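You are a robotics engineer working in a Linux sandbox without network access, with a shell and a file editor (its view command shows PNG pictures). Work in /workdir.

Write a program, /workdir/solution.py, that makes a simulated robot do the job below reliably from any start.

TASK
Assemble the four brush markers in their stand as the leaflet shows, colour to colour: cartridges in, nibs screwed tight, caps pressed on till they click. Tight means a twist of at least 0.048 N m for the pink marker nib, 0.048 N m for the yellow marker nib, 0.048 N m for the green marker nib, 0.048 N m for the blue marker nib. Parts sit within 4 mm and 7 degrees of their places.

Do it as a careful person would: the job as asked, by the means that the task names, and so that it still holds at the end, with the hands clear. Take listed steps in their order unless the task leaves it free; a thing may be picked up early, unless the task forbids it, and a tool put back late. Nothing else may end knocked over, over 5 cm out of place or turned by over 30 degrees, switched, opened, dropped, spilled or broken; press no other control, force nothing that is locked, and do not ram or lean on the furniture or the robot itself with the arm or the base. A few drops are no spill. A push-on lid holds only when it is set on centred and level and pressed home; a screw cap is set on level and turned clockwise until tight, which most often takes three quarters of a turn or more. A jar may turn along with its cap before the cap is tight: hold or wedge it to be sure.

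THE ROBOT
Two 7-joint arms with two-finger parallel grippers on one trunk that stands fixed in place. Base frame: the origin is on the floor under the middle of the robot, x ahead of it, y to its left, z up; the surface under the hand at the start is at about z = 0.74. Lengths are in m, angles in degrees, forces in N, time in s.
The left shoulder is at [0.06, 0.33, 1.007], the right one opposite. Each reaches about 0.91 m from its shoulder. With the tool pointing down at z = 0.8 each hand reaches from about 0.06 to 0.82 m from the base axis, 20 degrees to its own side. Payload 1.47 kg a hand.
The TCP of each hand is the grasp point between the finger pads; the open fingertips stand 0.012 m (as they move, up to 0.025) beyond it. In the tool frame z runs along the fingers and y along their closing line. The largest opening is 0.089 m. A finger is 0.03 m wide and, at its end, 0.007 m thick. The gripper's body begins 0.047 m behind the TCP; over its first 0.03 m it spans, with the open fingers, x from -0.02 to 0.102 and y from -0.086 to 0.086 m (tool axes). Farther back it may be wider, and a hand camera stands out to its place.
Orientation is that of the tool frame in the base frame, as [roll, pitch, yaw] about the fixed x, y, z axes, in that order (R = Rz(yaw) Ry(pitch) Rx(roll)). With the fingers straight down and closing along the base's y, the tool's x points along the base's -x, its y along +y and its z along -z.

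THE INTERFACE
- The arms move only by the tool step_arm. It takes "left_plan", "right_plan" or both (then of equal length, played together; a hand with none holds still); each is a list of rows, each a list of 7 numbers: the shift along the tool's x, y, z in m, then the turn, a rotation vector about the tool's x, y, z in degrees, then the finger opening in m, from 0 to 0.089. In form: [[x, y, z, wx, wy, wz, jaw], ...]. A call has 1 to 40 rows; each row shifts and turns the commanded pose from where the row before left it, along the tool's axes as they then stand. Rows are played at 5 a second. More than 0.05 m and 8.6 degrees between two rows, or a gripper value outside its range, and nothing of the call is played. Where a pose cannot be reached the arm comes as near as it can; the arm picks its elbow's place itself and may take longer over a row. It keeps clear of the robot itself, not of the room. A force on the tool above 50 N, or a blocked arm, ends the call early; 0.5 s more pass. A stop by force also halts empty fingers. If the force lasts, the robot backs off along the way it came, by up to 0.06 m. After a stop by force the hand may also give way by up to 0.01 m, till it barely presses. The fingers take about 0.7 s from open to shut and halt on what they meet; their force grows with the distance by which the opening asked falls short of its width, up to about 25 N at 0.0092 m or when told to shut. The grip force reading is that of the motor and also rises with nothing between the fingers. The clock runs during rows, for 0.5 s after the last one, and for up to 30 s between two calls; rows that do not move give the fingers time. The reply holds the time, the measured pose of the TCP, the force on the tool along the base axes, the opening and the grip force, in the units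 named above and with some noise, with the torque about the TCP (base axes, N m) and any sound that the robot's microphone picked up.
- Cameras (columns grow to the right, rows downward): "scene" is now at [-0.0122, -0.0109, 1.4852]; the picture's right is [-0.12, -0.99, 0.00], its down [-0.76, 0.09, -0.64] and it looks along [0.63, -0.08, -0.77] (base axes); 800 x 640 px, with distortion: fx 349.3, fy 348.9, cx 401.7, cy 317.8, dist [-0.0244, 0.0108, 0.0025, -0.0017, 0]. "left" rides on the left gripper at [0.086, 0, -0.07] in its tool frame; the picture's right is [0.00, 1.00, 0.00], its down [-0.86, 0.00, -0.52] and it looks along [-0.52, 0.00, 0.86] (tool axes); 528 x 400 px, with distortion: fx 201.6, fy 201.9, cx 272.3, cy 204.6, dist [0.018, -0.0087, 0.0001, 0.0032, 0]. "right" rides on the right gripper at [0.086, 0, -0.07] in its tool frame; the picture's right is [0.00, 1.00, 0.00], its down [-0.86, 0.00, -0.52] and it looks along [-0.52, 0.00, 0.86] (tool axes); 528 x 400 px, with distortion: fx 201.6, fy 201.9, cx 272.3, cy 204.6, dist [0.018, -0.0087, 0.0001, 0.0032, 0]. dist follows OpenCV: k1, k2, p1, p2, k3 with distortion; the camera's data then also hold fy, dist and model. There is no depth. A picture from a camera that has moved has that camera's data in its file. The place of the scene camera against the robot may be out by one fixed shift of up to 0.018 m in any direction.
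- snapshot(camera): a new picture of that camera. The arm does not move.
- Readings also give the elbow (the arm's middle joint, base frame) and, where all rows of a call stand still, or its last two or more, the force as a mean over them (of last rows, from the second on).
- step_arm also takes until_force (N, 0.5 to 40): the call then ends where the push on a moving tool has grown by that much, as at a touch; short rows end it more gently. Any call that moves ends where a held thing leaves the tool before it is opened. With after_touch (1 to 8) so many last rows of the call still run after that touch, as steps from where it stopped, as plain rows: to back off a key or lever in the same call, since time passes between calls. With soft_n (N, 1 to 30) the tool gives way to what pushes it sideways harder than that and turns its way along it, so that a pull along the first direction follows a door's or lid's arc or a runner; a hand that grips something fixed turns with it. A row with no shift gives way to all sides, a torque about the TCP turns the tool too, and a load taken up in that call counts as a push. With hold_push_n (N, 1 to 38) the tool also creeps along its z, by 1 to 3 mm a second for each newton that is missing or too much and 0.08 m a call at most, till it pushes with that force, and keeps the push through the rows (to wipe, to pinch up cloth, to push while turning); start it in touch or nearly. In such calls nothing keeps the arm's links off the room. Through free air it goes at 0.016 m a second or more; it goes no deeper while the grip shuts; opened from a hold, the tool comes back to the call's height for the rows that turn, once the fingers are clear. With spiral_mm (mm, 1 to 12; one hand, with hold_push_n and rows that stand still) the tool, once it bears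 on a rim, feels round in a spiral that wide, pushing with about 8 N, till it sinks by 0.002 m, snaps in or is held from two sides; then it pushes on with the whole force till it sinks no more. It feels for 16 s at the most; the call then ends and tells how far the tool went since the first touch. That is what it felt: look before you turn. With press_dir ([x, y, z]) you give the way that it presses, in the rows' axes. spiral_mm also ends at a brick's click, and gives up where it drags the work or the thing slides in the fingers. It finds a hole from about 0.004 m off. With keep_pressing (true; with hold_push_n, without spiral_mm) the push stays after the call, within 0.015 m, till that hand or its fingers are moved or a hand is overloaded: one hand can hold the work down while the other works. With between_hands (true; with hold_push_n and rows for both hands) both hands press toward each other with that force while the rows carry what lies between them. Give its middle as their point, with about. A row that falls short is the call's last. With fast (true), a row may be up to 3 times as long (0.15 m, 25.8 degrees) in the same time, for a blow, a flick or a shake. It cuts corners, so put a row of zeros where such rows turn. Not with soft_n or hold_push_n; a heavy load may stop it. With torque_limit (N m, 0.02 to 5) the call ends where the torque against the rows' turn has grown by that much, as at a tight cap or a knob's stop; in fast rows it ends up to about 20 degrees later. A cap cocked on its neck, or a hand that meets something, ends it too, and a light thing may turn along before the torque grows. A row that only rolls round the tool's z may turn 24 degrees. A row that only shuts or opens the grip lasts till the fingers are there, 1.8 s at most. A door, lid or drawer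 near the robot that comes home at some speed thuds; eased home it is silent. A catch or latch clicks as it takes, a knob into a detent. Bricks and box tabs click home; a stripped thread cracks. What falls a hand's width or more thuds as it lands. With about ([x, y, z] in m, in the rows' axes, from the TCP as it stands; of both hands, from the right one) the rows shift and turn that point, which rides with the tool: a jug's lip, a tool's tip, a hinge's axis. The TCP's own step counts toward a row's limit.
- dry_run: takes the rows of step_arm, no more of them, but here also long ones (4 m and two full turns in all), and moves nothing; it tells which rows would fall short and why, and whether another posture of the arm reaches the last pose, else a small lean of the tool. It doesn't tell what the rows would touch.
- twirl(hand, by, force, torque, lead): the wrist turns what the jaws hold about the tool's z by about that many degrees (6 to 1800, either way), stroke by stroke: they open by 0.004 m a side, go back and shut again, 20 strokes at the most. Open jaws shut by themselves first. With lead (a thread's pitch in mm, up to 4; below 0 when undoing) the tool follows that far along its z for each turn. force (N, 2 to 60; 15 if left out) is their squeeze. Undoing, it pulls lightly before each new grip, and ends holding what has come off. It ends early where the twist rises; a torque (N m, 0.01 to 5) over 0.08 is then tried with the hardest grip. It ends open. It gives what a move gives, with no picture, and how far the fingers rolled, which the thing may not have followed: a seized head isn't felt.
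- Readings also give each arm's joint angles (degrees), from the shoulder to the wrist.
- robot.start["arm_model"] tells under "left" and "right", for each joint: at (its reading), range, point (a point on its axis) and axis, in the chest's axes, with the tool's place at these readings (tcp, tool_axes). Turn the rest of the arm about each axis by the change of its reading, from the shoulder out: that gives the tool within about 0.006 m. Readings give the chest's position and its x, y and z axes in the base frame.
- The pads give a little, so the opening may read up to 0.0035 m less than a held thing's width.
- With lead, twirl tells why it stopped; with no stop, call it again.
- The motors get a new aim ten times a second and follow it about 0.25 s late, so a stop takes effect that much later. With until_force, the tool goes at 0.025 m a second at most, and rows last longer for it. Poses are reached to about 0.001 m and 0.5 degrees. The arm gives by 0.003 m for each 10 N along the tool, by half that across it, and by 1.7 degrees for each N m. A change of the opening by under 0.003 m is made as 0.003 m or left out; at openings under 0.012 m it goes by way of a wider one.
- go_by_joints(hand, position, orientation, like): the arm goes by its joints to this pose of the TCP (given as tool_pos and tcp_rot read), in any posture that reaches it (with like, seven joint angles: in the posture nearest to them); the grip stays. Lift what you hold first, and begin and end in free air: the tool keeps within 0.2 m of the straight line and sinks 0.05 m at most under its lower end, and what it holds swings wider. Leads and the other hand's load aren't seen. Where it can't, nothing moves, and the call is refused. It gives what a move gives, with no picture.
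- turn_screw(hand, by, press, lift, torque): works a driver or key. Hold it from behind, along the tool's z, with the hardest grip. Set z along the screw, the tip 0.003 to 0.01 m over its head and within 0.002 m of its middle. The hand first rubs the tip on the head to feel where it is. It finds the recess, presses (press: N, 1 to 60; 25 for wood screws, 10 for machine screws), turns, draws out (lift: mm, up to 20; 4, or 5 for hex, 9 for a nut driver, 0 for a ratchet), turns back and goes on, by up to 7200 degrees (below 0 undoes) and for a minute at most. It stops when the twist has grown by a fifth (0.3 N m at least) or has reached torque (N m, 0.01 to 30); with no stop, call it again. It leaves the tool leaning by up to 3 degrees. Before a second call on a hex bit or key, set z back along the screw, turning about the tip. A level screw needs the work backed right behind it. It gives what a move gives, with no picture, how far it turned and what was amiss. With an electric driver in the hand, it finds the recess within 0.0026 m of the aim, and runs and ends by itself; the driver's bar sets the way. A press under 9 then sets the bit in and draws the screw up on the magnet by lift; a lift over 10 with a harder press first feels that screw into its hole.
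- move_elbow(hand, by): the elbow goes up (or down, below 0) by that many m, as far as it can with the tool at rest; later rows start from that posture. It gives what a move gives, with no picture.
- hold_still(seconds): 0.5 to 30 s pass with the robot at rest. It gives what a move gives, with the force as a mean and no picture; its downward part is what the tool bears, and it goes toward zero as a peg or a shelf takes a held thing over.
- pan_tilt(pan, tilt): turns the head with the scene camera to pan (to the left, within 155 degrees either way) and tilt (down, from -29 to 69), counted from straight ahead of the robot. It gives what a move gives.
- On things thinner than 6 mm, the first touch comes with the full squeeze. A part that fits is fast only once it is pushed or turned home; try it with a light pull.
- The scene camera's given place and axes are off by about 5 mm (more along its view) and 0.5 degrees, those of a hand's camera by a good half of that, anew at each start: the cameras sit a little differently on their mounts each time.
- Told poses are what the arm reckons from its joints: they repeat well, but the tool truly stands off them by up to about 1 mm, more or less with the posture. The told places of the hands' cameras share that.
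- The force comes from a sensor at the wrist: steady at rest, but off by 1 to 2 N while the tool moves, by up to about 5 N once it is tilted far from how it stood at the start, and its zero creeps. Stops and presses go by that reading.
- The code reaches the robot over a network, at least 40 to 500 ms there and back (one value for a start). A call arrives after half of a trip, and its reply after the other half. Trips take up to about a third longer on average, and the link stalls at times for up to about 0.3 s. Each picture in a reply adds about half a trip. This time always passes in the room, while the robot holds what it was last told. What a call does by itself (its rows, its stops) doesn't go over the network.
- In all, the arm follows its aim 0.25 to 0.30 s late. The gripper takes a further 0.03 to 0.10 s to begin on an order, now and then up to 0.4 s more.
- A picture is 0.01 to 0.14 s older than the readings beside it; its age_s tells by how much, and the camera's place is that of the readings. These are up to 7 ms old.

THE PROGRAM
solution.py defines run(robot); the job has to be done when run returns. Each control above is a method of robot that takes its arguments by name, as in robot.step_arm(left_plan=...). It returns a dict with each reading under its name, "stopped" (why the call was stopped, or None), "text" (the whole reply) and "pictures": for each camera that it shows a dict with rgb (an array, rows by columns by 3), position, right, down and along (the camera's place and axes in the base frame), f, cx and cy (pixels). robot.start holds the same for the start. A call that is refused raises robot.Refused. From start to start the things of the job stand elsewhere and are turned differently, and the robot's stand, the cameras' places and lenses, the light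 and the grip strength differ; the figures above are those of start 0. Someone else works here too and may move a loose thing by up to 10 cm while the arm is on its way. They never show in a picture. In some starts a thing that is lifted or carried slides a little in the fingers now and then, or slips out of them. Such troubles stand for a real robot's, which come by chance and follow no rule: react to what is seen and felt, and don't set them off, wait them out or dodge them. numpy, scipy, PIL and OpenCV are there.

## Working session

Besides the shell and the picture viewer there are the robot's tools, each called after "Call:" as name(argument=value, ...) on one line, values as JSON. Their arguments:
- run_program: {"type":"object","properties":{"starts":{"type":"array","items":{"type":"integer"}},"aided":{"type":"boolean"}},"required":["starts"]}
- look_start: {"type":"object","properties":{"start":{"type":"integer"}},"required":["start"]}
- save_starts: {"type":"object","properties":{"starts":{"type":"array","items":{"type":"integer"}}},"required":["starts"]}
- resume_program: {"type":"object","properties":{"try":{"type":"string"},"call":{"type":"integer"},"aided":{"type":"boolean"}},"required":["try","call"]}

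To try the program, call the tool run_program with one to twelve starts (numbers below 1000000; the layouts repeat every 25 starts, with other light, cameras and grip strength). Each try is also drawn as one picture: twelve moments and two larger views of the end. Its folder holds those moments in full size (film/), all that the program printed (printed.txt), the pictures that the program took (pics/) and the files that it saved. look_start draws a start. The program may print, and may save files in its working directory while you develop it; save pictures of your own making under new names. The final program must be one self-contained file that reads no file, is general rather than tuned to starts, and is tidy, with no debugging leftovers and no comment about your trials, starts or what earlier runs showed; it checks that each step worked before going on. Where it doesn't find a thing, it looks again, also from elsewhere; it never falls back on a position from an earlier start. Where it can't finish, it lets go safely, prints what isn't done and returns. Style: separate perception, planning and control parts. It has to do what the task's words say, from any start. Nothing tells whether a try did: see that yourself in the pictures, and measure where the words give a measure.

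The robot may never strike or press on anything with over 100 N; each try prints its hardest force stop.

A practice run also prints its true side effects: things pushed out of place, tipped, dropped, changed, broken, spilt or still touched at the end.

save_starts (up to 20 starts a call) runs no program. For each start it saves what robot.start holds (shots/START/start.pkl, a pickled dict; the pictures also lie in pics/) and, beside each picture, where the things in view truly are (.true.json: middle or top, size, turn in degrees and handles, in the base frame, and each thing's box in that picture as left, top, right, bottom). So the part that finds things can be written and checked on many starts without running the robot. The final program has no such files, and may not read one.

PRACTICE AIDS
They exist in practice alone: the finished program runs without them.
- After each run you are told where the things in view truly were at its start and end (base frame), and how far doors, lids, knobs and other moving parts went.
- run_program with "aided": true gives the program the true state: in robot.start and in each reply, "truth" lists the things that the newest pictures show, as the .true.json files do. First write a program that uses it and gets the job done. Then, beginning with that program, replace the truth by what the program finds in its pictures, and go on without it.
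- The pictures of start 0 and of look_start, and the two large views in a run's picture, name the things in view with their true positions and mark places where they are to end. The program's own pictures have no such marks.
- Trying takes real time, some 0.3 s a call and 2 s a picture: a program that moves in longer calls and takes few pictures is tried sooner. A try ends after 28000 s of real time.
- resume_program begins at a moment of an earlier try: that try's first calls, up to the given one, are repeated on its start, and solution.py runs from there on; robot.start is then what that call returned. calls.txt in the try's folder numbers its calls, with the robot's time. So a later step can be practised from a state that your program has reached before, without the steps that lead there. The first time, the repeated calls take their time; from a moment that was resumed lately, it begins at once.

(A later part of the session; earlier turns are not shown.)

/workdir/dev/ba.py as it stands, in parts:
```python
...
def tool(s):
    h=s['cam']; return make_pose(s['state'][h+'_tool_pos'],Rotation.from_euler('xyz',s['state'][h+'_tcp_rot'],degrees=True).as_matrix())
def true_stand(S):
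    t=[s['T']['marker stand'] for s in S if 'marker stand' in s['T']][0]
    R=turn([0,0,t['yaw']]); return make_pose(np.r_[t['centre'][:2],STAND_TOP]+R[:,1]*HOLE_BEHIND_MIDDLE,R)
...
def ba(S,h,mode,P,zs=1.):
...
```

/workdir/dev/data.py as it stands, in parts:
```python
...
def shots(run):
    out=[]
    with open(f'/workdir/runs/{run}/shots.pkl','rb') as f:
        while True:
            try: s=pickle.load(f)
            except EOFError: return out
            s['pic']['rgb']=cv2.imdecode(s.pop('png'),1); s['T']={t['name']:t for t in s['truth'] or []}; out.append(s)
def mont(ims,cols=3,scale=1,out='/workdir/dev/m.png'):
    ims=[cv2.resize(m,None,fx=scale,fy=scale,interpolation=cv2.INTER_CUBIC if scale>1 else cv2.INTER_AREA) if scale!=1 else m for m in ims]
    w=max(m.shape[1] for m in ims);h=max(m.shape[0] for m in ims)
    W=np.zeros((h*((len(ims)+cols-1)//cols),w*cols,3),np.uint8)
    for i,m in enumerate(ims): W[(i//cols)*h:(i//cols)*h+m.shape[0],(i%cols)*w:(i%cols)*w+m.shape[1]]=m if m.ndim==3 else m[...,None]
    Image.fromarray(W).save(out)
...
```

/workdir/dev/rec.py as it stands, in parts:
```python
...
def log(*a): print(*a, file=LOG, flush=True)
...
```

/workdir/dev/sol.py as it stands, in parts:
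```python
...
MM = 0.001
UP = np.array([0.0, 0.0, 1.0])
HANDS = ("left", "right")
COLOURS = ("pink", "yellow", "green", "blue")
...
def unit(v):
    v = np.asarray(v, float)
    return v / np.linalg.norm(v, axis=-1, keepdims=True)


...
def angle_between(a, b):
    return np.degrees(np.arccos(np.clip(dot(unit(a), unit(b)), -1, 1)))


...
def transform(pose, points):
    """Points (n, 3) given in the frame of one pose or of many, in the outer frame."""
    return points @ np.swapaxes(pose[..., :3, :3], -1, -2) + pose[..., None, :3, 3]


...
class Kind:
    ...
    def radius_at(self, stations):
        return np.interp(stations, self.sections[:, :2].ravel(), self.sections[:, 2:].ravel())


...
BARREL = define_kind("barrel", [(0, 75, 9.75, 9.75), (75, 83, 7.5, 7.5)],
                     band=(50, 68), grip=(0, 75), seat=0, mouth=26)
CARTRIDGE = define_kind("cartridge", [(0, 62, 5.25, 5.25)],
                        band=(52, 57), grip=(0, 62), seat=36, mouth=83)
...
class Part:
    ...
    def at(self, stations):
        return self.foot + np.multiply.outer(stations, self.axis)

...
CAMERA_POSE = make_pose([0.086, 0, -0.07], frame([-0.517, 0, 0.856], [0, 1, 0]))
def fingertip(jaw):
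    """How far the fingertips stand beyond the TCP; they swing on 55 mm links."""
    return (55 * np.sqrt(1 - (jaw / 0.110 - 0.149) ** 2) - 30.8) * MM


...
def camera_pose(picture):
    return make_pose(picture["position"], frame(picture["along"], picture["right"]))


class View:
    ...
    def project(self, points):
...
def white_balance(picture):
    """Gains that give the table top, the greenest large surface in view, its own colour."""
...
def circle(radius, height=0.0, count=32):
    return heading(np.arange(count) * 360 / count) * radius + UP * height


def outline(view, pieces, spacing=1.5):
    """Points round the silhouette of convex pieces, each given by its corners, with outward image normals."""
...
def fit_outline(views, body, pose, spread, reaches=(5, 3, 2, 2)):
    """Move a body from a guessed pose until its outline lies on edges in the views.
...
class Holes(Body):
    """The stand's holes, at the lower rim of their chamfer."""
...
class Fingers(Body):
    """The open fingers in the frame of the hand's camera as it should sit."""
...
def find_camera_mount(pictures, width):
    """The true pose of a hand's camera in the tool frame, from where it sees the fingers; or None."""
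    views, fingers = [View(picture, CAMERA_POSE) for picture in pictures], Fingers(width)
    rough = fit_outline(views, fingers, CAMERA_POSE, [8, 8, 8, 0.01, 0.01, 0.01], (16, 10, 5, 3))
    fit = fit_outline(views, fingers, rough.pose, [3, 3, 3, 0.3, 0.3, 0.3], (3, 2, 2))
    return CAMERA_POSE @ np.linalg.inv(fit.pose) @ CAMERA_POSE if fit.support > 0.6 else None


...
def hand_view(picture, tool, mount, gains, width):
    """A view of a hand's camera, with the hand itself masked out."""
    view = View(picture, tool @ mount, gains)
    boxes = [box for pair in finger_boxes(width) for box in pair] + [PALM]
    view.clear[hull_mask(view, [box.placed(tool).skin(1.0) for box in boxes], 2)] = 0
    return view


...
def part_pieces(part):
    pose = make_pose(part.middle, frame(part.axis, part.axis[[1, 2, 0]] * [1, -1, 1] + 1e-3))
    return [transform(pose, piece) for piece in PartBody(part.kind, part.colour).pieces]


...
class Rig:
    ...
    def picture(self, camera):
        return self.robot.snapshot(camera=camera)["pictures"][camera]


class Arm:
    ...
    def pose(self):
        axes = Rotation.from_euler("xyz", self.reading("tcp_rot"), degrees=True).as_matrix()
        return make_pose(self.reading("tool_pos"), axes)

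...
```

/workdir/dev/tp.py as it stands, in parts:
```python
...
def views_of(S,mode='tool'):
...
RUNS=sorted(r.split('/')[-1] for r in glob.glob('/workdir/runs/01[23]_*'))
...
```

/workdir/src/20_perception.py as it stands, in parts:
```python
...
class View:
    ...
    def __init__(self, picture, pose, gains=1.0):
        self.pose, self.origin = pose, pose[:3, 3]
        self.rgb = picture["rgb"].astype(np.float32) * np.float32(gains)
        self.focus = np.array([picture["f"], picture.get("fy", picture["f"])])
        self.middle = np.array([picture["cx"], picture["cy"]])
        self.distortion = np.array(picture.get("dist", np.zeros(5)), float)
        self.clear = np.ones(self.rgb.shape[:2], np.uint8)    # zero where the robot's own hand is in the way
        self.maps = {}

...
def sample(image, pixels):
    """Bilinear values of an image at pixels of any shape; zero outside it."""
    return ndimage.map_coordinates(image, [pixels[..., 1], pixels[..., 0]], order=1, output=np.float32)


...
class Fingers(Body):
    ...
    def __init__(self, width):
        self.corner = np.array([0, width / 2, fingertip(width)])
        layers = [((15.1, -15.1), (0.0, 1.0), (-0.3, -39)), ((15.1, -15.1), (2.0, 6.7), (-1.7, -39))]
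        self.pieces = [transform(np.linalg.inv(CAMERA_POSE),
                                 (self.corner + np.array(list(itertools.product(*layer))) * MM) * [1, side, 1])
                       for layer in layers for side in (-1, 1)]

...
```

```bash
cd /workdir; cat src/30_planning.py src/40_control.py; for f in dev/rec.py dev/survey.py dev/data.py dev/tp.py dev/build.py; do echo "#### $f"; cat $f; done
```

```text
# =============================================================================
# Planning
# =============================================================================

FAR = 0.04               # clearances are not measured beyond this
TRAVEL_CLEARANCE = 0.015
LINK_SLACK = 0.01        # the links keep this much more room than the hand


class Chain:
    """Kinematics of one arm; every method works on many postures at once."""

    SEEDS = np.array([[0, 10, 0, 80, 0, 40, 0], [0, 30, 0, 110, 0, -40, 0],
                      [-20, 30, 30, 120, -110, 85, 0], [20, 30, -30, 120, 110, 85, 0],
                      [20, 30, 30, 120, -110, 85, 0], [-20, 30, -30, 120, 110, 85, 0]], float)

    def __init__(self, start, hand):
        model = start["arm_model"][hand]
        chest = make_pose(start["chest position"], np.array(start["chest axes"]).T)
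        self.zero, self.range = np.array(model["at"]), np.array(model["range"])
        self.points = transform(chest, np.array(model["point"]))
        self.axes = unit(np.array(model["axis"]) @ chest[:3, :3].T)
        tool_axes = np.array(model["tool_axes"])
        self.tool = chest @ make_pose(model["tcp"], frame(tool_axes[2], tool_axes[0]))
        self.skews = np.cross(np.eye(3), self.axes[:, None])
        self.shoulder = self.points[0]

    def forward(self, q):
        """The tool's pose, and a point on the axis of each joint with that axis."""
        angles = np.radians(np.atleast_2d(q) - self.zero)[:, :, None, None]
        turns = np.eye(3) + np.sin(angles) * self.skews + (1 - np.cos(angles)) * (self.skews @ self.skews)
        axes, offset = np.broadcast_to(np.eye(3), (len(turns), 3, 3)), 0.0
        points, directions = [], []
        for i in range(7):
            points.append(axes @ self.points[i] + offset)
            directions.append(axes @ self.axes[i])
            axes = axes @ turns[:, i]
            offset = points[i] - axes @ self.points[i]
        return make_pose(offset, axes) @ self.tool, np.stack(points, 1), np.stack(directions, 1)

    def refine(self, poses, q):
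        """Postures near q that reach the poses, and whether they do.

        Six joints set the TCP and the direction of the fingers; the last one then sets the roll.
        """
        q = np.array(np.broadcast_to(q, (len(poses), 7)), float)
        low, high = self.range[:, 0] + 4, self.range[:, 1] - 4
        active = np.arange(len(q))
        for _ in range(40):
            tool, points, axes = self.forward(q[active])
            goal = poses[active]
            error = np.concatenate([goal[:, :3, 3] - tool[:, :3, 3],
                                    0.2 * (goal[:, :3, 2] - tool[:, :3, 2])], axis=1)
            off = np.linalg.norm(error, axis=1) > 0.2 * MM
            active = active[off]
            if not len(active):
                break
            tool, points, axes = tool[off], points[off, :6], axes[off, :6]
            jacobian = np.concatenate([np.cross(axes, tool[:, None, :3, 3] - points),
                                       0.2 * np.cross(axes, tool[:, None, :3, 2])], axis=2)
            normal = jacobian @ jacobian.transpose(0, 2, 1) + 2e-4 * np.eye(6)
            step = np.degrees(np.linalg.solve(normal, jacobian @ error[off, :, None])[..., 0])
            step *= np.minimum(1, 20 / (np.abs(step).max(axis=1, keepdims=True) + 1e-9))
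            q[active, :6] = np.clip(q[active, :6] + step, low[:6], high[:6])
        tool, _, axes = self.forward(q)
        have, want = tool[:, :3, 0], poses[:, :3, 0]
        roll = np.degrees(np.arctan2(dot(np.cross(have, want), axes[:, 6]), dot(have, want)))
        q[:, 6] = (q[:, 6] + roll + 180) % 360 - 180
        reached = (q[:, 6] > low[6]) & (q[:, 6] < high[6])
        reached[active] = False
        return q, reached

    def postures(self, poses, current):
        """Postures from several seeds that reach the poses, with the index of the pose of each."""
        seeds = np.tile(np.vstack([self.SEEDS, current]), (len(poses), 1, 1))
        wrists = poses[:, :3, 3] - 0.25 * poses[:, :3, 2] - self.shoulder
        seeds[:, :-1, 0] += azimuth_of(wrists)[:, None] * self.axes[0, 2]
        index = np.repeat(np.arange(len(poses)), seeds.shape[1])
        q, reached = self.refine(poses[index], seeds.reshape(-1, 7))
        return q[reached], index[reached]

    def strain(self, q):
        """How unhandy postures are: near a joint's limit, stretched out or with the elbow low."""
        room = np.minimum(q - self.range[:, 0], self.range[:, 1] - q)
        _, points, _ = self.forward(q)
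        stretch = np.linalg.norm(points[:, 4] - self.shoulder, axis=1)
        return (np.sum(np.clip(1 - room / 20, 0, 1) ** 2, axis=1) * 3 + np.clip((stretch - 0.60) / 0.03, 0, None) ** 2
                + np.clip((self.shoulder[2] + 0.1 - points[:, 3, 2]) / 0.1, 0, None) ** 2)

    def links(self, q):
        """The tool's pose, and balls that cover the arm up to the hand: their centres and radii."""
        tool, points, axes = self.forward(q)
        shoulder, upper, elbow, wrist, flange = (points[:, i] for i in (0, 2, 3, 4, 6))
        bend = wrist + axes[:, 4] * dot(elbow - wrist, axes[:, 4])[:, None] * 0.75
        housing = flange - 0.1 * tool[:, :3, 2]
        spans = [(shoulder, upper, 0.075), (elbow, bend, 0.07), (bend, wrist, 0.055), (housing, flange, 0.047)]
        centres = [a + (b - a) * k for a, b, _ in spans for k in (0, 0.25, 0.5, 0.75, 1)] + [wrist]
        radii = [radius for _, _, radius in spans for _ in range(5)] + [0.065]
        return tool, np.stack(centres, axis=1), np.array(radii)

    def solids(self, q, jaw):
        tool, centres, radii = self.links(q)
        return [Ball(c, r) for c, r in zip(centres[0], radii)] + [b.placed(tool[0]) for b in hand_boxes(jaw)]


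def clearance(solids, points, radii=0.0):
    """For each set of points (n, m, 3), the least distance of balls round them from the solids."""
    flat = points.reshape(-1, 3)
    radii = np.broadcast_to(radii, points.shape[:-1]).ravel()
    least = np.full(len(flat), FAR)
    low, high, reach = flat.min(axis=0), flat.max(axis=0), radii.max() + FAR
    squares = dot(flat, flat)
    for solid in solids:
        centre, limit = solid.centre, solid.bound + reach
        if np.linalg.norm(centre - np.clip(centre, low, high)) < limit:
            near = np.flatnonzero(squares - 2 * flat @ centre < limit ** 2 - centre @ centre)
            least[near] = np.minimum(least[near], solid.distance(flat[near]) - radii[near])
    return least.reshape(points.shape[:-1]).min(axis=-1)


@functools.lru_cache(maxsize=64)
def hand_points(jaw, fine):
    """Points on the hand's surface; fine ones lie close enough to miss no stud or nib tip."""
    boxes = hand_boxes(jaw)
    spacings = [4 * MM] * 2 + [6 * MM] * 2 + [9 * MM] * 4 + [16 * MM] * 2 + [22 * MM] * 4
    return np.vstack([box.skin(spacing if fine else 28 * MM) for box, spacing in zip(boxes, spacings)])


def hand_clearance(solids, poses, jaw, fine=True):
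    return clearance(solids, transform(poses, hand_points(round(jaw, 3), fine)))


def load_clearance(solids, poses, load):
    """Clearance of a part that is given in the tool frame."""
    stations = np.linspace(0, load.kind.length, 7)
    return clearance(solids, transform(poses, load.at(stations)), load.kind.radius_at(stations))


@dataclass(eq=False)
class Reach:
    """A way for the arm to work at a pose: it travels to the posture above it and sinks from there."""
    pose: np.ndarray
    posture: np.ndarray
    above: np.ndarray
    cost: float


class Planner:
    """Plans for one arm among fixed obstacles."""

    def __init__(self, chain, posture, solids):
        self.chain, self.posture, self.solids = chain, posture, solids

    def arm_clearance(self, q, jaw, load=None):
        tool, centres, radii = self.chain.links(q)
        room = np.minimum(clearance(self.solids, centres[:, 2:], radii[2:]),
                          hand_clearance(self.solids, tool, jaw, fine=False))
        return room if load is None else np.minimum(room, load_clearance(self.solids, tool, load))

    def best_reach(self, poses, costs, rise=0.0, origin=None):
        """The cheapest way to one of the poses that also reaches the pose risen by so much, or None."""
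        origin = self.posture if origin is None else origin
        if not len(poses):
            return None
        q, index = self.chain.postures(poses, origin)
        if not len(q):
            return None
        above, good = self.chain.refine(shifted(poses[index], rise * UP), q)
        good &= np.abs(above - q).max(axis=1) < 10 + 400 * rise
        _, centres, radii = self.chain.links(q)
        room = clearance(self.solids, centres[:, 2:], radii[2:])
        total = (np.asarray(costs)[index] + np.maximum(self.chain.strain(q), self.chain.strain(above))
                 + np.linalg.norm(above - origin, axis=1) / 200 + 2 * np.clip(1 - room / 0.025, 0, 1))
        total[~good | (room < LINK_SLACK)] = np.inf
        best = np.argmin(total)
        return Reach(poses[index[best]], q[best], above[best], total[best]) if np.isfinite(total[best]) else None

    def look(self, target, distance, jaw, aside=0.0, tilt=20.0):
        """A reach that has the target in the clear part of the hand camera's picture, or None."""
        outward = azimuth_of(target - self.chain.shoulder)
        turns, tilts = (g.ravel() for g in np.meshgrid([0, -25, 25, -60, 60], tilt + np.array([0, -15, 15, 30, 45])))
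        sight = unit(np.array([-0.25, aside / distance, 1.0]))
        axes = leaning(outward + turns, tilts)
        poses = make_pose(target - axes @ (CAMERA_POSE[:3, 3] + distance * sight), axes)
        free = hand_clearance(self.solids, poses, jaw, fine=False) > TRAVEL_CLEARANCE + 3 * MM
        return self.best_reach(poses[free], (np.abs(turns) / 40 + np.abs(tilts - tilt) / 10)[free])

    def leg_is_free(self, start, end, jaw, load, ends):
        """Whether the straight way between two postures is clear; a load also keeps near the line of the ends."""
        steps = int(np.abs(end - start).max() / 2.5) + 2
        q = start + np.linspace(0, 1, steps)[:, None] * (end - start)
        places = self.chain.forward(q)[0][:, :3, 3]
        if load is not None:
            line = (ends[1] - ends[0])[:2]
            along = np.clip((places - ends[0])[:, :2] @ line / (line @ line + 1e-9), 0, 1)
            if np.linalg.norm((places - ends[0])[:, :2] - np.outer(along, line), axis=1).max() > 0.1:
                return False
        from_ends = np.linalg.norm(places[:, None] - ends, axis=2).min(axis=1)
        needed = np.minimum(TRAVEL_CLEARANCE, 3 * MM + 0.3 * from_ends)
        return all(np.all(self.arm_clearance(q[k::3], jaw, load) > needed[k::3]) for k in range(min(3, steps)))

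    def route(self, goal, jaw, load=None):
        """Postures that lead to the goal posture by straight legs, or None."""
        ends = np.array([self.posture, goal])
        tools = self.chain.forward(ends)[0]
        places = tools[:, :3, 3]

        def is_free(stops):
            stops = [self.posture, *stops]
            return all(self.leg_is_free(a, b, jaw, load, places) for a, b in zip(stops, stops[1:]))

        def raised(share, rise, inward):
            """A posture on the way that has the tool over the straight line, raised and drawn in."""
            q = self.posture + share * (goal - self.posture)
            tool = self.chain.forward(q)[0]
            place = places[0] + share * (places[1] - places[0])
            tool[0, :3, 3] = place + rise * UP + inward * unit(self.chain.shoulder - place)
            q_new, reached = self.chain.refine(tool, q)
            return q_new[0] if reached[0] and abs(q_new[0, 6] - q[6]) < 90 else None

        if is_free([goal]):
            return [goal]
        for shares in ([0.5], [0.15, 0.85], [0, 0.5, 1], [0, 0.25, 0.5, 0.75, 1]):
            for rise, inward in itertools.product((0.03, 0.07, 0.12, 0.18), (0, 0.05, 0.09)):
                stops = [raised(share, rise, inward) for share in shares]
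                if all(q is not None for q in stops) and is_free(stops + [goal]):
                    return stops + [goal]
        return None
# =============================================================================
# Control
# =============================================================================

class Rig:
    """The robot with its latest readings."""

    def __init__(self, robot):
        self.robot, self.readings = robot, robot.start

    def call(self, control, **arguments):
        try:
            self.readings = getattr(self.robot, control)(**arguments)
        except self.robot.Refused as refusal:
            raise Setback(f"{control} was refused: {refusal}") from refusal
        return self.readings

    def picture(self, camera):
        return self.robot.snapshot(camera=camera)["pictures"][camera]


class Arm:
    """Moves of one arm and its hand."""

    def __init__(self, rig, hand):
        self.rig, self.hand = rig, hand
        self.chain = Chain(rig.robot.start, hand)
        self.jaw = JAW_OPEN
        self.load = None    # the part in the fingers, in the tool frame

    def reading(self, name):
        return np.array(self.rig.readings[f"{self.hand}_{name}"])

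    @property
    def pose(self):
        axes = Rotation.from_euler("xyz", self.reading("tcp_rot"), degrees=True).as_matrix()
        return make_pose(self.reading("tool_pos"), axes)

    @property
    def posture(self):
        return self.reading("joint angles")

    @property
    def width(self):
        return float(self.reading("width"))

    def play(self, rows, **options):
        """Play rows of shifts and turns at the present jaw; tells whether the call was stopped."""
        plan = [[float(x) for x in (*row, self.jaw)] for row in rows]
        for first in range(0, len(plan), 40):
            reply = self.rig.call("step_arm", **{f"{self.hand}_plan": plan[first:first + 40]}, **options)
            if reply["stopped"]:
                return True
        return False

    def move_by(self, shift, rotation=np.zeros(3), speed=0.15, rest=0, **options):
        """Shift along a straight line and turn, both in base axes; tells whether it was stopped."""
        count = int(max(np.linalg.norm(shift) / (speed / 5), np.linalg.norm(rotation) / 7)) + 1
        axes = self.pose[:3, :3]
        step = axes.T @ rotation / count
        rows = [(*((axes @ turn(step * k)).T @ shift / count), *step) for k in range(count)]
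        return self.play(rows + [np.zeros(6)] * rest, **options)

    def move_to(self, pose, **options):
        now = self.pose
        rotation = Rotation.from_matrix(pose[:3, :3] @ now[:3, :3].T).as_rotvec(degrees=True)
        return self.move_by(pose[:3, 3] - now[:3, 3], rotation, **options)

    def set_jaw(self, jaw):
        self.jaw = jaw
        self.play([np.zeros(6)])

    def go_to_posture(self, goal, splits=3):
        """Go straight by the joints, in two halves where the robot will not do it at once."""
        tool = self.chain.forward(goal)[0][0]
        angles = Rotation.from_matrix(tool[:3, :3]).as_euler("xyz", degrees=True)
        try:
            reply = self.rig.call("go_by_joints", hand=self.hand, position=tool[:3, 3].tolist(),
                                  orientation=angles.tolist(), like=goal.tolist())
        except Setback:
            if not splits:
                raise
            self.go_to_posture((self.posture + goal) / 2, splits - 1)
            self.go_to_posture(goal, splits - 1)
        else:
            if reply["stopped"]:
                raise Setback(f"the {self.hand} arm was stopped on its way: {reply['stopped']}")
#### dev/rec.py

# ---- development hooks ----
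import pickle, time
np.set_printoptions(precision=2, suppress=True, linewidth=200)
LOG = open('log.txt', 'w')
def log(*a): print(*a, file=LOG, flush=True)
SHOTS = []; TRUTH = {}; TAG = ['']
def _picture(self, camera):
    r = self.robot.snapshot(camera=camera)
    pic = r['pictures'][camera]
    for t in r.get('truth') or []: TRUTH[t['name']] = t
    SHOTS.append(dict(cam=camera, tag=TAG[0], pic={k: v for k, v in pic.items() if k != 'rgb'}, truth=r.get('truth'),
                      png=cv2.imencode('.png', pic['rgb'])[1], state={k: v for k, v in self.readings.items() if k not in ('pictures', 'truth', 'arm_model')}))
    log('   shot', len(SHOTS) - 1, camera, TAG[0])
    with open('shots.pkl', 'ab') as f: pickle.dump(SHOTS[-1], f)
    SHOTS[-1] = None
    return pic
Rig.picture = _picture
_call = Rig.call
NCALL = [0]
def _logged(self, control, **kw):
    t0 = time.process_time()
    try: r = _call(self, control, **kw)
    except Setback as e:
        log('   REFUSED', control, str(e)[:200]); raise
    h = kw.get('hand') or ('left' if 'left_plan' in kw else 'right')
    extra = [x for x in r['text'].split('\n') if not x.startswith(('left_', 'right_', 'chest', 'head', 'time_s', 'left joints', 'right joints', 'stopped in', 'truth')) and x]
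    n = len(kw.get(h + '_plan', []))
    log(f"  {r['time_s']:6.1f} {control[:5]} {h[0]} n{n}", np.array(r[h + '_tool_pos']) * 1000, 'q', np.round(r[h + '_joint angles']).astype(int), 'F', r[h + '_ft_force'], 'T', r[h + '_ft_torque'], 'w', r[h + '_width'],
        ('dq %.0f' % np.abs(np.array(kw['like']) - r[h + '_joint angles']).max()) if 'like' in kw else '', (r['stopped'] or '')[:160], ' '.join(extra)[:160])
    return r
Rig.call = _logged
#### dev/survey.py
def run(robot):
    log('wall', time.time())
    rig = Rig(robot); arms = {h: Arm(rig, h) for h in HANDS}
    T = {t['name']: t for t in robot.start['truth']}
    pickle.dump({k: v for k, v in robot.start.items() if k != 'pictures'}, open('start.pkl', 'wb'))
    def planner(a):
        o = arms['left' if a.hand == 'right' else 'right']
        return Planner(a.chain, a.posture, solids + o.chain.solids(o.posture, o.jaw))
    def go(a, r):
        if r is None: log('no reach'); return False
        route = planner(a).route(r.above, a.jaw)
        if route is None: log('no route'); return False
        for q in route: a.go_to_posture(q)
        return True
    def park(a):
        s = 1 if a.hand == 'left' else -1
        go(a, planner(a).best_reach(make_pose([.33, .52 * s, 1.03], leaning(np.array([20. * s]), np.array([10.]))), [0]))
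    solids = [Box.between([0.25, -1, .5], [1.5, 1, .79])]
    for a in arms.values(): park(a)
    rig.call('pan_tilt', pan=0, tilt=50)
    TAG[0] = 'scene'; rig.picture('scene')
    T.update(TRUTH)
    st = np.array(T['marker stand']['centre']); st[2] = STAND_TOP
    bar = np.mean([t['centre'] for n, t in T.items() if 'barrel' in n or 'cartridge' in n], axis=0)
    loose = np.array([t['centre'] for n, t in T.items() if n.endswith(('nib', 'cap'))])
    nb = np.median(loose, axis=0); nb[0] = bar[0]
    solids += [Box.between([st[0] + .2, -.6, .5], [1.5, .6, 1.02]), Box.between(bar - [.09, .12, .1], bar + [.09, .12, .05])]
    def look(a, tag, target, d, **kw):
        TAG[0] = tag
        if go(a, planner(a).look(np.array(target), d, a.jaw, **kw)): rig.picture(a.hand)
    def rolled(a, tag, az, tilt, d):
        TAG[0] = tag
        axes = leaning(az + np.array([0., 10, -10]), np.array([tilt] * 3, float))
        poses = make_pose(st - axes @ (CAMERA_POSE[:3, 3] + d * unit([-.25, 0, 1])), axes)
        if go(a, planner(a).best_reach(poses, [0, 1, 1])): rig.picture(a.hand)
    for a in arms.values():
        s = 1 if a.hand == 'left' else -1
        look(a, 'stand', st, .2)
        rolled(a, 'stand', -s * 100., 15, .2)
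        rolled(a, 'stand', s * 60., 5, .2)
        look(a, 'stand', st, .2, tilt=40)
        if a.hand == 'left':
            look(a, 'barrels', bar + [.055, 0, .01], .19, aside=.04, tilt=45)
            look(a, 'barrels', bar + [.055, 0, .01], .19, aside=-.04, tilt=45)
            look(a, 'carts', bar + [-.055, 0, 0], .17, aside=-.04, tilt=45)
            look(a, 'carts', bar + [-.055, 0, 0], .17, aside=.04, tilt=45)
        else:
            look(a, 'nibs', nb + [.075, 0, 0], .2, aside=-.045)
            look(a, 'nibs', nb + [.075, 0, 0], .2, aside=.045)
            look(a, 'nibs', nb + [-.06, 0, 0], .2, aside=.045)
            look(a, 'nibs', nb + [-.06, 0, 0], .2, aside=-.045)
            far = loose[np.argmax(np.linalg.norm(loose - nb, axis=1))]
            look(a, 'far', far, .18, aside=.045)
            look(a, 'far', far, .18, aside=-.045)
        if a.hand == 'left': park(a)
    log('wall', time.time())
#### dev/data.py
import pickle,cv2,numpy as np,glob
from PIL import Image
def shots(run):
    out=[]
    with open(f'/workdir/runs/{run}/shots.pkl','rb') as f:
        while True:
            try: s=pickle.load(f)
            except EOFError: return out
            s['pic']['rgb']=cv2.imdecode(s.pop('png'),1); s['T']={t['name']:t for t in s['truth'] or []}; out.append(s)
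def mont(ims,cols=3,scale=1,out='/workdir/dev/m.png'):
    ims=[cv2.resize(m,None,fx=scale,fy=scale,interpolation=cv2.INTER_CUBIC if scale>1 else cv2.INTER_AREA) if scale!=1 else m for m in ims]
    w=max(m.shape[1] for m in ims);h=max(m.shape[0] for m in ims)
    W=np.zeros((h*((len(ims)+cols-1)//cols),w*cols,3),np.uint8)
    for i,m in enumerate(ims): W[(i//cols)*h:(i//cols)*h+m.shape[0],(i%cols)*w:(i%cols)*w+m.shape[1]]=m if m.ndim==3 else m[...,None]
    Image.fromarray(W).save(out)
if __name__=='__main__':
    import sys
    S=shots(sys.argv[1]); mont([S[int(i)]['pic']['rgb'] for i in sys.argv[4:]],int(sys.argv[2]),float(sys.argv[3]))
#### dev/tp.py
from ba import *
import sys,time
def views_of(S,mode='tool'):
    M={}
    for s in S:
        h=s['cam']
        if h=='scene': s['view']=View(s['pic'],camera_pose(s['pic']),white_balance(s['pic'])); continue
        w=s['state'][h+'_width']
        if h not in M:
            m=find_camera_mount([t['pic'] for t in S if t['cam']==h][:3],w)
            M[h]=(m,white_balance(s['pic']))
        T=tool(s) if mode=='tool' else camera_pose(s['pic'])@np.linalg.inv(CAMERA_POSE)
        s['view']=hand_view(s['pic'],T,M[h][0],M[h][1],w)
    return S
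def draw(v,parts,K=1.5):
    im=cv2.resize(np.clip(v.rgb,0,255).astype(np.uint8),None,fx=K,fy=K,interpolation=cv2.INTER_CUBIC)
    for p in parts:
        for u in v.project(outline(v,part_pieces(p),3)[0]): cv2.circle(im,tuple(((u+.5)*K).astype(int)),0,(255,255,255),-1)
        cv2.circle(im,tuple(((v.project(p.foot)+.5)*K).astype(int)),2,(255,0,0),-1)
    return im
def tname(p): return f"{p.colour} {'ink' if p.kind is CARTRIDGE else 'marker'} {p.kind.name}"
RUNS=sorted(r.split('/')[-1] for r in glob.glob('/workdir/runs/01[23]_*'))
def one(r,mode='tool'):
    S=views_of(shots(r),mode); T={}; out=[]
    for s in S: T.update(s['T'])
    st=true_stand(S); sb=Stand(st,COLOURS).solid()
    L=[s for s in S if s['tag'] in('barrels','carts','nibs','far')]
    for i,(a,b) in enumerate(zip(L,L[1:])):
        if a['tag']!=b['tag'] or (out and out[-1]['i']==i-1): continue
        V=[a['view'],b['view']]; mid=np.mean([v.on_plane(np.array([272.,130]),.76)[0] for v in V],0)
        ok=lambda p: sb.distance(p*[1,1,0]+[0,0,.76])>0 and p[0]<st[0,3]+.21 and np.linalg.norm((p-mid)[:2])<.16
        t=time.time(); F=[g for c in COLOURS for g in find_parts(V,c,KINDS,ok)]
        near=[n for n,t in T.items() if n.split()[0] in COLOURS and all(v.clear[int(np.clip(u[1],0,399)),int(np.clip(u[0],0,527))] and 25<u[0]<500 and 25<u[1]<215 for v in V for u in [v.project(np.array(t['centre']))]) and np.linalg.norm((t['centre']-mid)[:2])<.13]
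        out.append(dict(i=i,run=r,tag=a['tag'],F=F,T=T,V=V,near=near,t=time.time()-t,h=a['cam']))
    return out
if __name__=='__main__':
  from multiprocessing import Pool
  cv2.setNumThreads(1)
  with Pool(2) as P: R=sum(P.map(one,sys.argv[1:] or RUNS),[])
  ims=[];E={};n=0
  for o in R:
    if o['run'].startswith('012') and o['tag'] in('barrels','carts'): continue
    bad=[f'MISSING {k}' for k in o['near'] if k not in [tname(g.part) for g in o['F']]]
    for g in o['F']:
        p=g.part; t=o['T'].get(tname(p)); n+=1
        e=(p.middle-t['centre'])/MM if t else np.zeros(3); inner=tname(p) in o['near'] or not t
        if np.linalg.norm(e)>4 or (inner and g.quality<.7) or min(p.tilt,abs(p.tilt-90))>6:
            bad.append('%s%s q%.2f tilt%.0f low%.1f band%.2f %s'%('' if inner else '(edge) ',p,g.quality,p.tilt,(p.lowest-TABLE_Z)/MM,band_evidence(o['V'],p),e.round(1)))
        elif t and inner: E.setdefault(p.kind.name,[]).append(np.r_[e,g.quality,min(p.tilt,abs(p.tilt-90))])
    if bad: print(o['run'],o['tag'],'; '.join(bad)); ims+=[draw(v,[g.part for g in o['F']],1)[:300] for v in o['V'][:1]]
  for k,e in E.items(): print(k,len(e),'mean',np.mean(e,0),'sd',np.std(e,0))
  print(n,'time',np.mean([o['t'] for o in R]))
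  if ims: mont(ims[:12],3)
#### dev/build.py
import sys,glob
src='\n\n'.join(open(f).read() for f in sorted(glob.glob('/workdir/src/*.py')))
open('/workdir/dev/sol.py','w').write(src)
for h in sys.argv[1:]: src+='\n\n'+open(h).read()
open('/workdir/solution.py','w').write(src)
compile(src,'solution.py','exec')
```

```bash
cd /workdir/dev; cat ba.py | head -40; cat > o1.py <<'E'
from tp import *
def crop(v,parts,c,R=45,K=5,pts=True):
    u=v.project(np.array(c)); x0,y0=int(u[0]-R),int(u[1]-R)
    M=np.float32([[K,0,-K*x0+(K-1)/2],[0,K,-K*y0+(K-1)/2]])
    im=cv2.warpAffine(np.clip(v.rgb,0,255).astype(np.uint8),M,(2*R*K,2*R*K),flags=cv2.INTER_CUBIC)
    if pts:
      for p in parts:
        for w in v.project(outline(v,part_pieces(p),3)[0]): cv2.circle(im,tuple((M@[*w,1]).round().astype(int)),1,(255,255,255),-1)
        tow=unit(v.origin-p.middle); side=unit(tow-p.axis*(tow@p.axis))
        for s in p.kind.band: cv2.circle(im,tuple((M@[*v.project(p.at(s)+side*p.kind.radius_at(s)),1]).round().astype(int)),2,(255,0,0),-1)
    return im
def true_standing(T,c,kind):
    t=T[f"{c} {'ink' if kind is CARTRIDGE else 'marker'} {kind.name}"]
    return Part(kind,c,np.array(t['centre'])-UP*kind.length/2,UP)
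if __name__=='__main__':
    S=views_of(shots(sys.argv[1])); T={}
    for s in S: T.update(s['T'])
    print(T['pink marker barrel'],T['pink ink cartridge'])
    b=[s for s in S if s['tag']=='barrels'][0]; c=[s for s in S if s['tag']=='carts'][0]
    ims=[crop(b['view'],[true_standing(T,k,BARREL)],true_standing(T,k,BARREL).middle,45,4) for k in COLOURS]
    ims+=[crop(c['view'],[true_standing(T,k,CARTRIDGE)],true_standing(T,k,CARTRIDGE).middle,36,5) for k in COLOURS]
    mont(ims,4)
E
OMP_NUM_THREADS=1 python3 o1.py 013_start4
```

```text
from data import *
from sol import *
from scipy.optimize import least_squares
np.set_printoptions(precision=2,suppress=True,linewidth=200)
def tool(s):
    h=s['cam']; return make_pose(s['state'][h+'_tool_pos'],Rotation.from_euler('xyz',s['state'][h+'_tcp_rot'],degrees=True).as_matrix())
def true_stand(S):
    t=[s['T']['marker stand'] for s in S if 'marker stand' in s['T']][0]
    R=turn([0,0,t['yaw']]); return make_pose(np.r_[t['centre'][:2],STAND_TOP]+R[:,1]*HOLE_BEHIND_MIDDLE,R)
def d6(x): return make_pose(x[:3]*MM,turn(x[3:6]))
def hole_obs(v,P):
    f=fit_outline([v],Holes(),P,[9,9,9,.01,.01,3],(8,5,3,2,2))
    O=[]
    for k in range(4):
        b=Holes(); b.pieces=[b.pieces[k]]
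        g=fit_outline([v],b,f.pose,[3,3,.01,.01,.01,.01],(2,2))
        if g.support>.6 and g.expected>25: O.append((k,v.project(transform(g.pose,b.pieces[0].mean(0)[None]))[0]))
    return O,f
def ba(S,h,mode,P,zs=1.):
    V=[];Ob=[]
    for s in S:
        if s['cam']==h and s['tag']=='stand':
            v=View(s['pic'],camera_pose(s['pic']) if mode=='cam' else tool(s)@CAMERA_POSE,white_balance(s['pic'])); V.append((v,v.pose.copy())); Ob.append(hole_obs(v,P)[0])
    C=np.array([p.mean(0) for p in Holes.pieces])
    def res(x):
        Q=P@make_pose(x[6:9]*MM,turn([0,0,x[9]])); r=[]
        for (v,p0),O in zip(V,Ob):
            v.pose=p0@d6(x); v.origin=v.pose[:3,3]
            for k,uv in O: r+=list((v.project(transform(Q,C[k][None]))[0]-uv)/.2)
        return np.r_[r,x[:3]/3,x[3:6]/.3,x[8]/zs]
    o=least_squares(res,np.zeros(10)); return o.x,np.sqrt(np.mean((o.fun[:-7]*.2)**2)),len(o.fun)-7
if __name__=='__main__':
  import sys
  for r in sys.argv[1:]:
    S=shots(r); P=true_stand(S)
    for h in HANDS:
        for mode in ('cam','tool'): print(r,h,mode,*ba(S,h,mode,P))
{'name': 'pink marker barrel', 'centre': [0.658, 0.385, 0.785], 'size': [0.02, 0.02, 0.083], 'yaw': -90.0, 'tilt': 0, 'foot_top_z': [0.744, 0.827]} {'name': 'pink ink cartridge', 'centre': [0.543, 0.325, 0.775], 'size': [0.011, 0.011, 0.062], 'yaw': -90.0, 'tilt': 0, 'foot_top_z': [0.744, 0.806]}
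```

View /workdir/dev/m.png

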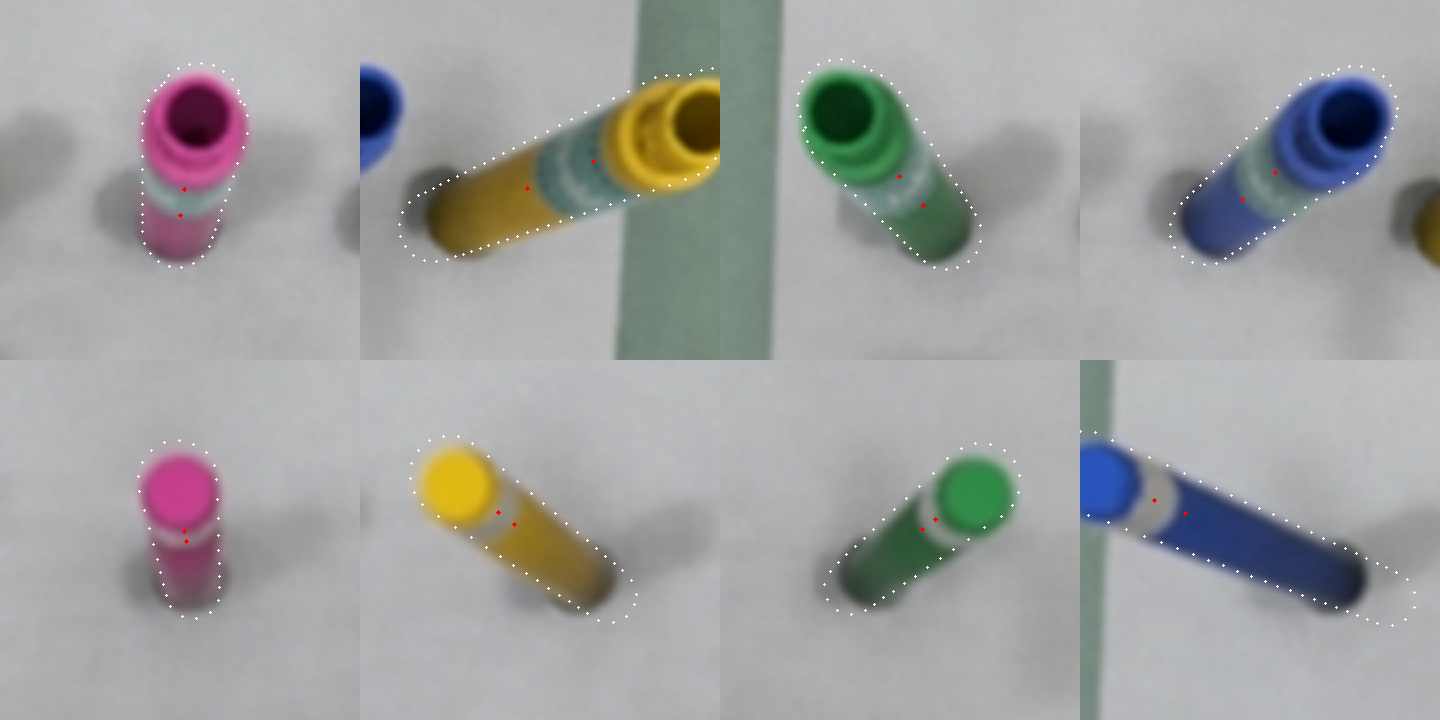

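```bash
cd /workdir/dev; cat > o2.py <<'E'
from tp import *
def f(r):
    S=shots(r); P=true_stand(S); out=[]
    for h in HANDS:
        L=[s for s in S if s['cam']==h]
        m=find_camera_mount([t['pic'] for t in L[:3]],L[0]['state'][h+'_width'])
        d=np.linalg.inv(CAMERA_POSE)@m; d=np.r_[d[:3,3]/MM,Rotation.from_matrix(d[:3,:3]).as_rotvec(degrees=True)]
        row=[d]
        for mode in('cam','tool'): row.append(ba(S,h,mode,P,.3)[0])
        e=[np.linalg.inv(tool(s)@CAMERA_POSE)@camera_pose(s['pic']) for s in L]
        row.append(np.array([CAMERA_POSE[:3,:3]@q[:3,3]/MM for q in e]))
        row.append(np.array([(camera_pose(s['pic'])[:3,3]-(tool(s)@CAMERA_POSE)[:3,3])/MM for s in L]))
        out.append(row)
    return out
from multiprocessing import Pool
cv2.setNumThreads(1)
with Pool(2) as Pl: R=sum(Pl.map(f,RUNS),[])
D=np.array([r[0] for r in R])
for k,n in((1,'cam'),(2,'tool')):
    B=np.array([r[k] for r in R]); print(n,'fing-ba',(D-B[:,:6]).mean(0),(D-B[:,:6]).std(0),'stand',B[:,6:].mean(0),B[:,6:].std(0))
print('mount mean',D.mean(0),D.std(0))
for k in (3,4):
    E=np.vstack([r[k] for r in R]); print(E.mean(0),E.std(0), np.mean([r[k].std(0) for r in R],0))
E
OMP_NUM_THREADS=1 python3 o2.py
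```

```text
cam fing-ba [-0.64  0.75  0.92  0.08  0.16 -0.06] [0.81 0.8  0.51 0.24 0.27 0.34] stand [ 0.11 -0.12 -0.35  0.  ] [0.81 0.82 0.83 0.49]
tool fing-ba [-0.45  0.95  0.79  0.05  0.09 -0.09] [0.94 0.97 0.62 0.27 0.25 0.33] stand [ 0.17 -0.32 -0.2   0.01] [0.7  0.59 0.74 0.45]
mount mean [0.33 2.27 1.25 0.01 0.06 0.04] [1.83 1.58 3.25 0.04 0.09 0.17]
[0.26 0.02 0.48] [0.53 0.55 0.45] [0.32 0.38 0.27]
[ 0.39  0.   -0.34] [0.54 0.56 0.45] [0.25 0.34 0.26]
```

```bash
cd /workdir/dev; cat > o2.py <<'E'
from tp import *
import sol
def f(a):
    r,off,lay=a
    def init(self,width):
        self.corner = np.array([0, width / 2, fingertip(width)])
        self.pieces = [transform(np.linalg.inv(CAMERA_POSE),(self.corner + np.array(list(itertools.product(*layer))) * MM) * [1, side, 1]) for layer in lay for side in (-1, 1)]
    sol.Fingers.__init__=init
    S=shots(r); P=true_stand(S); out=[]
    for s in S: s['pic']['cx']+=off; s['pic']['cy']+=off
    for h in HANDS:
        L=[s for s in S if s['cam']==h]
        m=find_camera_mount([t['pic'] for t in L[:3]],L[0]['state'][h+'_width'])
        d=np.linalg.inv(CAMERA_POSE)@m; d=np.r_[d[:3,3]/MM,Rotation.from_matrix(d[:3,:3]).as_rotvec(degrees=True)]
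        # stand seen through finger mount
        V=[hand_view(s['pic'],camera_pose(s['pic'])@np.linalg.inv(CAMERA_POSE),m,white_balance(s['pic']),.089) for s in L if s['tag']=='stand']
        e=[]
        for v in V:
            g=fit_outline([v],Holes(),P,[9,9,9,.01,.01,3],(8,5,3,2,2))
            if g.support>.5: e.append(v.pose[:3,:3].T@(g.pose[:3,3]-P[:3,3])/MM)
        out.append([d,ba(S,h,'cam',P,.3)[0],np.mean(e,0)])
    return out
from multiprocessing import Pool
cv2.setNumThreads(1)
A=[((15.1, -15.1), (0.0, 1.0), (-0.3, -39)), ((15.1, -15.1), (2.0, 6.7), (-1.7, -39))]
B=[((15.1, -14.), (0.0, 1.0), (-0.3, -39)), ((16.3, -14), (2.0, 6.7), (-1.7, -39))]
for off,lay in((-.5,A),(.5,A),(0,A),(0,B),(-.5,B)):
    with Pool(2) as Pl: R=sum(Pl.map(f,[(r,off,lay) for r in RUNS]),[])
    D=np.array([r[0] for r in R]); Bq=np.array([r[1] for r in R]); E=np.array([r[2] for r in R])
    print(off,lay is B,'fing',D.mean(0),'ba',Bq[:,:6].mean(0),'err in cam',E.mean(0),E.std(0))
E
OMP_NUM_THREADS=1 python3 o2.py
```

```text
-0.5 False fing [ 0.22  2.04  1.26  0.03 -0.02  0.05] ba [ 0.59  1.04  0.41 -0.06 -0.13  0.09] err in cam [0.04 0.72 1.04] [0.51 0.42 0.76]
0.5 False fing [ 0.43  2.49  1.24 -0.01  0.12  0.04] ba [ 1.34  1.99  0.25 -0.07 -0.09  0.12] err in cam [-0.2   0.32  1.19] [0.51 0.43 0.74]
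0 False fing [0.33 2.27 1.25 0.01 0.06 0.04] ba [ 0.97  1.51  0.33 -0.07 -0.11  0.1 ] err in cam [-0.08  0.52  1.11] [0.51 0.42 0.75]
0 True fing [0.33 1.3  0.61 0.02 0.05 0.04] ba [ 0.97  1.51  0.33 -0.07 -0.11  0.1 ] err in cam [-0.08 -0.48  0.46] [0.51 0.42 0.75]
-0.5 True fing [ 0.23  1.07  0.62  0.04 -0.02  0.05] ba [ 0.59  1.04  0.41 -0.06 -0.13  0.09] err in cam [ 0.03 -0.28  0.39] [0.52 0.42 0.76]
```

```bash
cd /workdir; python3 - <<'E'
import re
p='src/20_perception.py'; s=open(p).read()
s=s.replace('self.middle = np.array([picture["cx"], picture["cy"]])','self.middle = np.array([picture["cx"], picture["cy"]]) - 0.5')
s=s.replace("layers = [((15.1, -15.1), (0.0, 1.0), (-0.3, -39)), ((15.1, -15.1), (2.0, 6.7), (-1.7, -39))]","layers = [((15.1, -14.1), (0.0, 1.0), (-0.3, -39)), ((16.1, -14.1), (2.0, 6.7), (-1.7, -39))]")
open(p,'w').write(s)
E
python3 dev/build.py dev/rec.py dev/survey.py; cd dev; sed -i 's/def views_of(S,mode=.tool.)/def views_of(S,mode="cam")/; s/def one(r,mode=.tool.)/def one(r,mode="cam")/' tp.py
cat > o3.py <<'E'
from o1 import *
# axial colour profiles of standing parts and lying caps/nibs
import collections
PR=collections.defaultdict(list)
ims=[]
for r in RUNS[3:]:
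    S=views_of(shots(r)); T={}
    for s in S: T.update(s['T'])
    for s in S:
        if s['tag'] not in('barrels','carts'): continue
        v=s['view']
        for kind in (BARREL,CARTRIDGE):
          for c in COLOURS:
            try: p=true_standing(T,c,kind)
            except KeyError: continue
            tow=unit(v.origin-p.middle); ang=angle_between(tow,UP)
            u=v.project(p.at(np.array([0.017,kind.length])))
            if ang<42 or np.linalg.norm(v.origin-p.middle)>.25 or u[:,0].min()<30 or u[:,0].max()>500 or u[:,1].min()<20 or u[:,1].max()>220: continue
            side=unit(tow*[1,1,0]); st=np.arange(10,kind.length/MM+4,.5)*MM
            px=v.project(p.at(st)+side*kind.radius)
            PR[kind.name,c].append(np.stack([sample(v.rgb[...,k],px) for k in range(3)],-1))
            if len(PR[kind.name,c])==1: ims.append(crop(v,[p],p.middle,45,4))
for k,a in PR.items():
    a=np.mean(a,0); print(k,len(PR[k]))
    lo=44 if k[0]=='barrel' else 46
    for n,ch in (('r',np.log(a[:,0]/a[:,1])),('b',np.log(a[:,2]/a[:,1]))):
        if (k[1],n) in(('pink','r'),('yellow','b'),('blue','b'),('green','r')): print('  ',n,'every 5 from 15:',ch[10:80:10],'from',lo,ch[(lo-10)*2::2][:30])
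mont(ims,4)
E
OMP_NUM_THREADS=1 python3 o3.py
```

```text
Traceback (most recent call last):
  File "/workdir/dev/o3.py", line 28, in <module>
    mont(ims,4)
    ~~~~^^^^^^^
  File "/workdir/dev/data.py", line 12, in mont
    w=max(m.shape[1] for m in ims);h=max(m.shape[0] for m in ims)
ValueError: max() iterable argument is empty
```

View /workdir/dev/m.png

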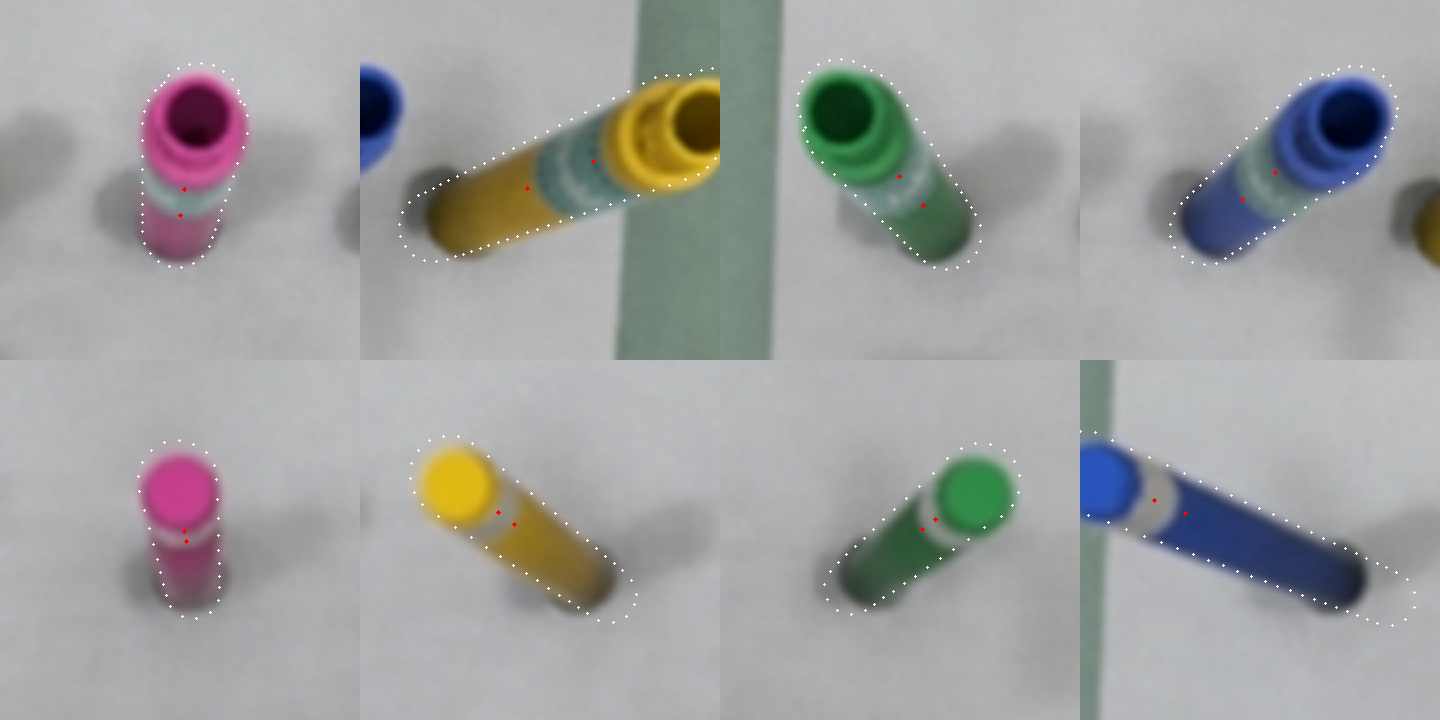

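```bash
cd /workdir/dev; sed -i 's/if ang<42 or/if ang<33 or/; s/u\[:,1\].max()>220/u[:,1].max()>240/' o3.py; OMP_NUM_THREADS=1 python3 o3.py
```

```text
('barrel', 'yellow') 8
   b every 5 from 15: [-0.33 -1.21 -1.14 -1.16 -1.15 -1.15 -1.18] from 44 [-1.19 -1.18 -1.18 -1.2  -1.2  -1.19 -1.12 -1.03 -0.89 -0.71 -0.49 -0.29 -0.16 -0.08 -0.06 -0.05 -0.04 -0.05 -0.05 -0.06 -0.05 -0.05 -0.06 -0.05 -0.06 -0.08 -0.14 -0.25 -0.44 -0.73]
('barrel', 'green') 8
   r every 5 from 15: [-0.09 -0.63 -0.64 -0.65 -0.66 -0.7  -0.7 ] from 44 [-0.7  -0.7  -0.71 -0.7  -0.7  -0.7  -0.7  -0.7  -0.68 -0.64 -0.56 -0.45 -0.37 -0.33 -0.31 -0.28 -0.25 -0.19 -0.14 -0.12 -0.12 -0.15 -0.2  -0.25 -0.29 -0.31 -0.32 -0.35 -0.39 -0.47]
('cartridge', 'blue') 8
   b every 5 from 15: [0.05 0.44 0.51 0.56 0.58 0.62 0.65] from 46 [ 0.64  0.66  0.66  0.67  0.67  0.68  0.67  0.65  0.53  0.3   0.09 -0.01 -0.04 -0.01  0.11  0.37  0.68  0.76  0.77  0.78]
('cartridge', 'green') 8
   r every 5 from 15: [-0.15 -0.59 -0.56 -0.62 -0.67 -0.71 -0.77] from 46 [-0.78 -0.79 -0.79 -0.8  -0.81 -0.8  -0.73 -0.53 -0.33 -0.17 -0.06 -0.02 -0.04 -0.13 -0.3  -0.54 -0.88 -1.06 -1.11 -1.13]
```

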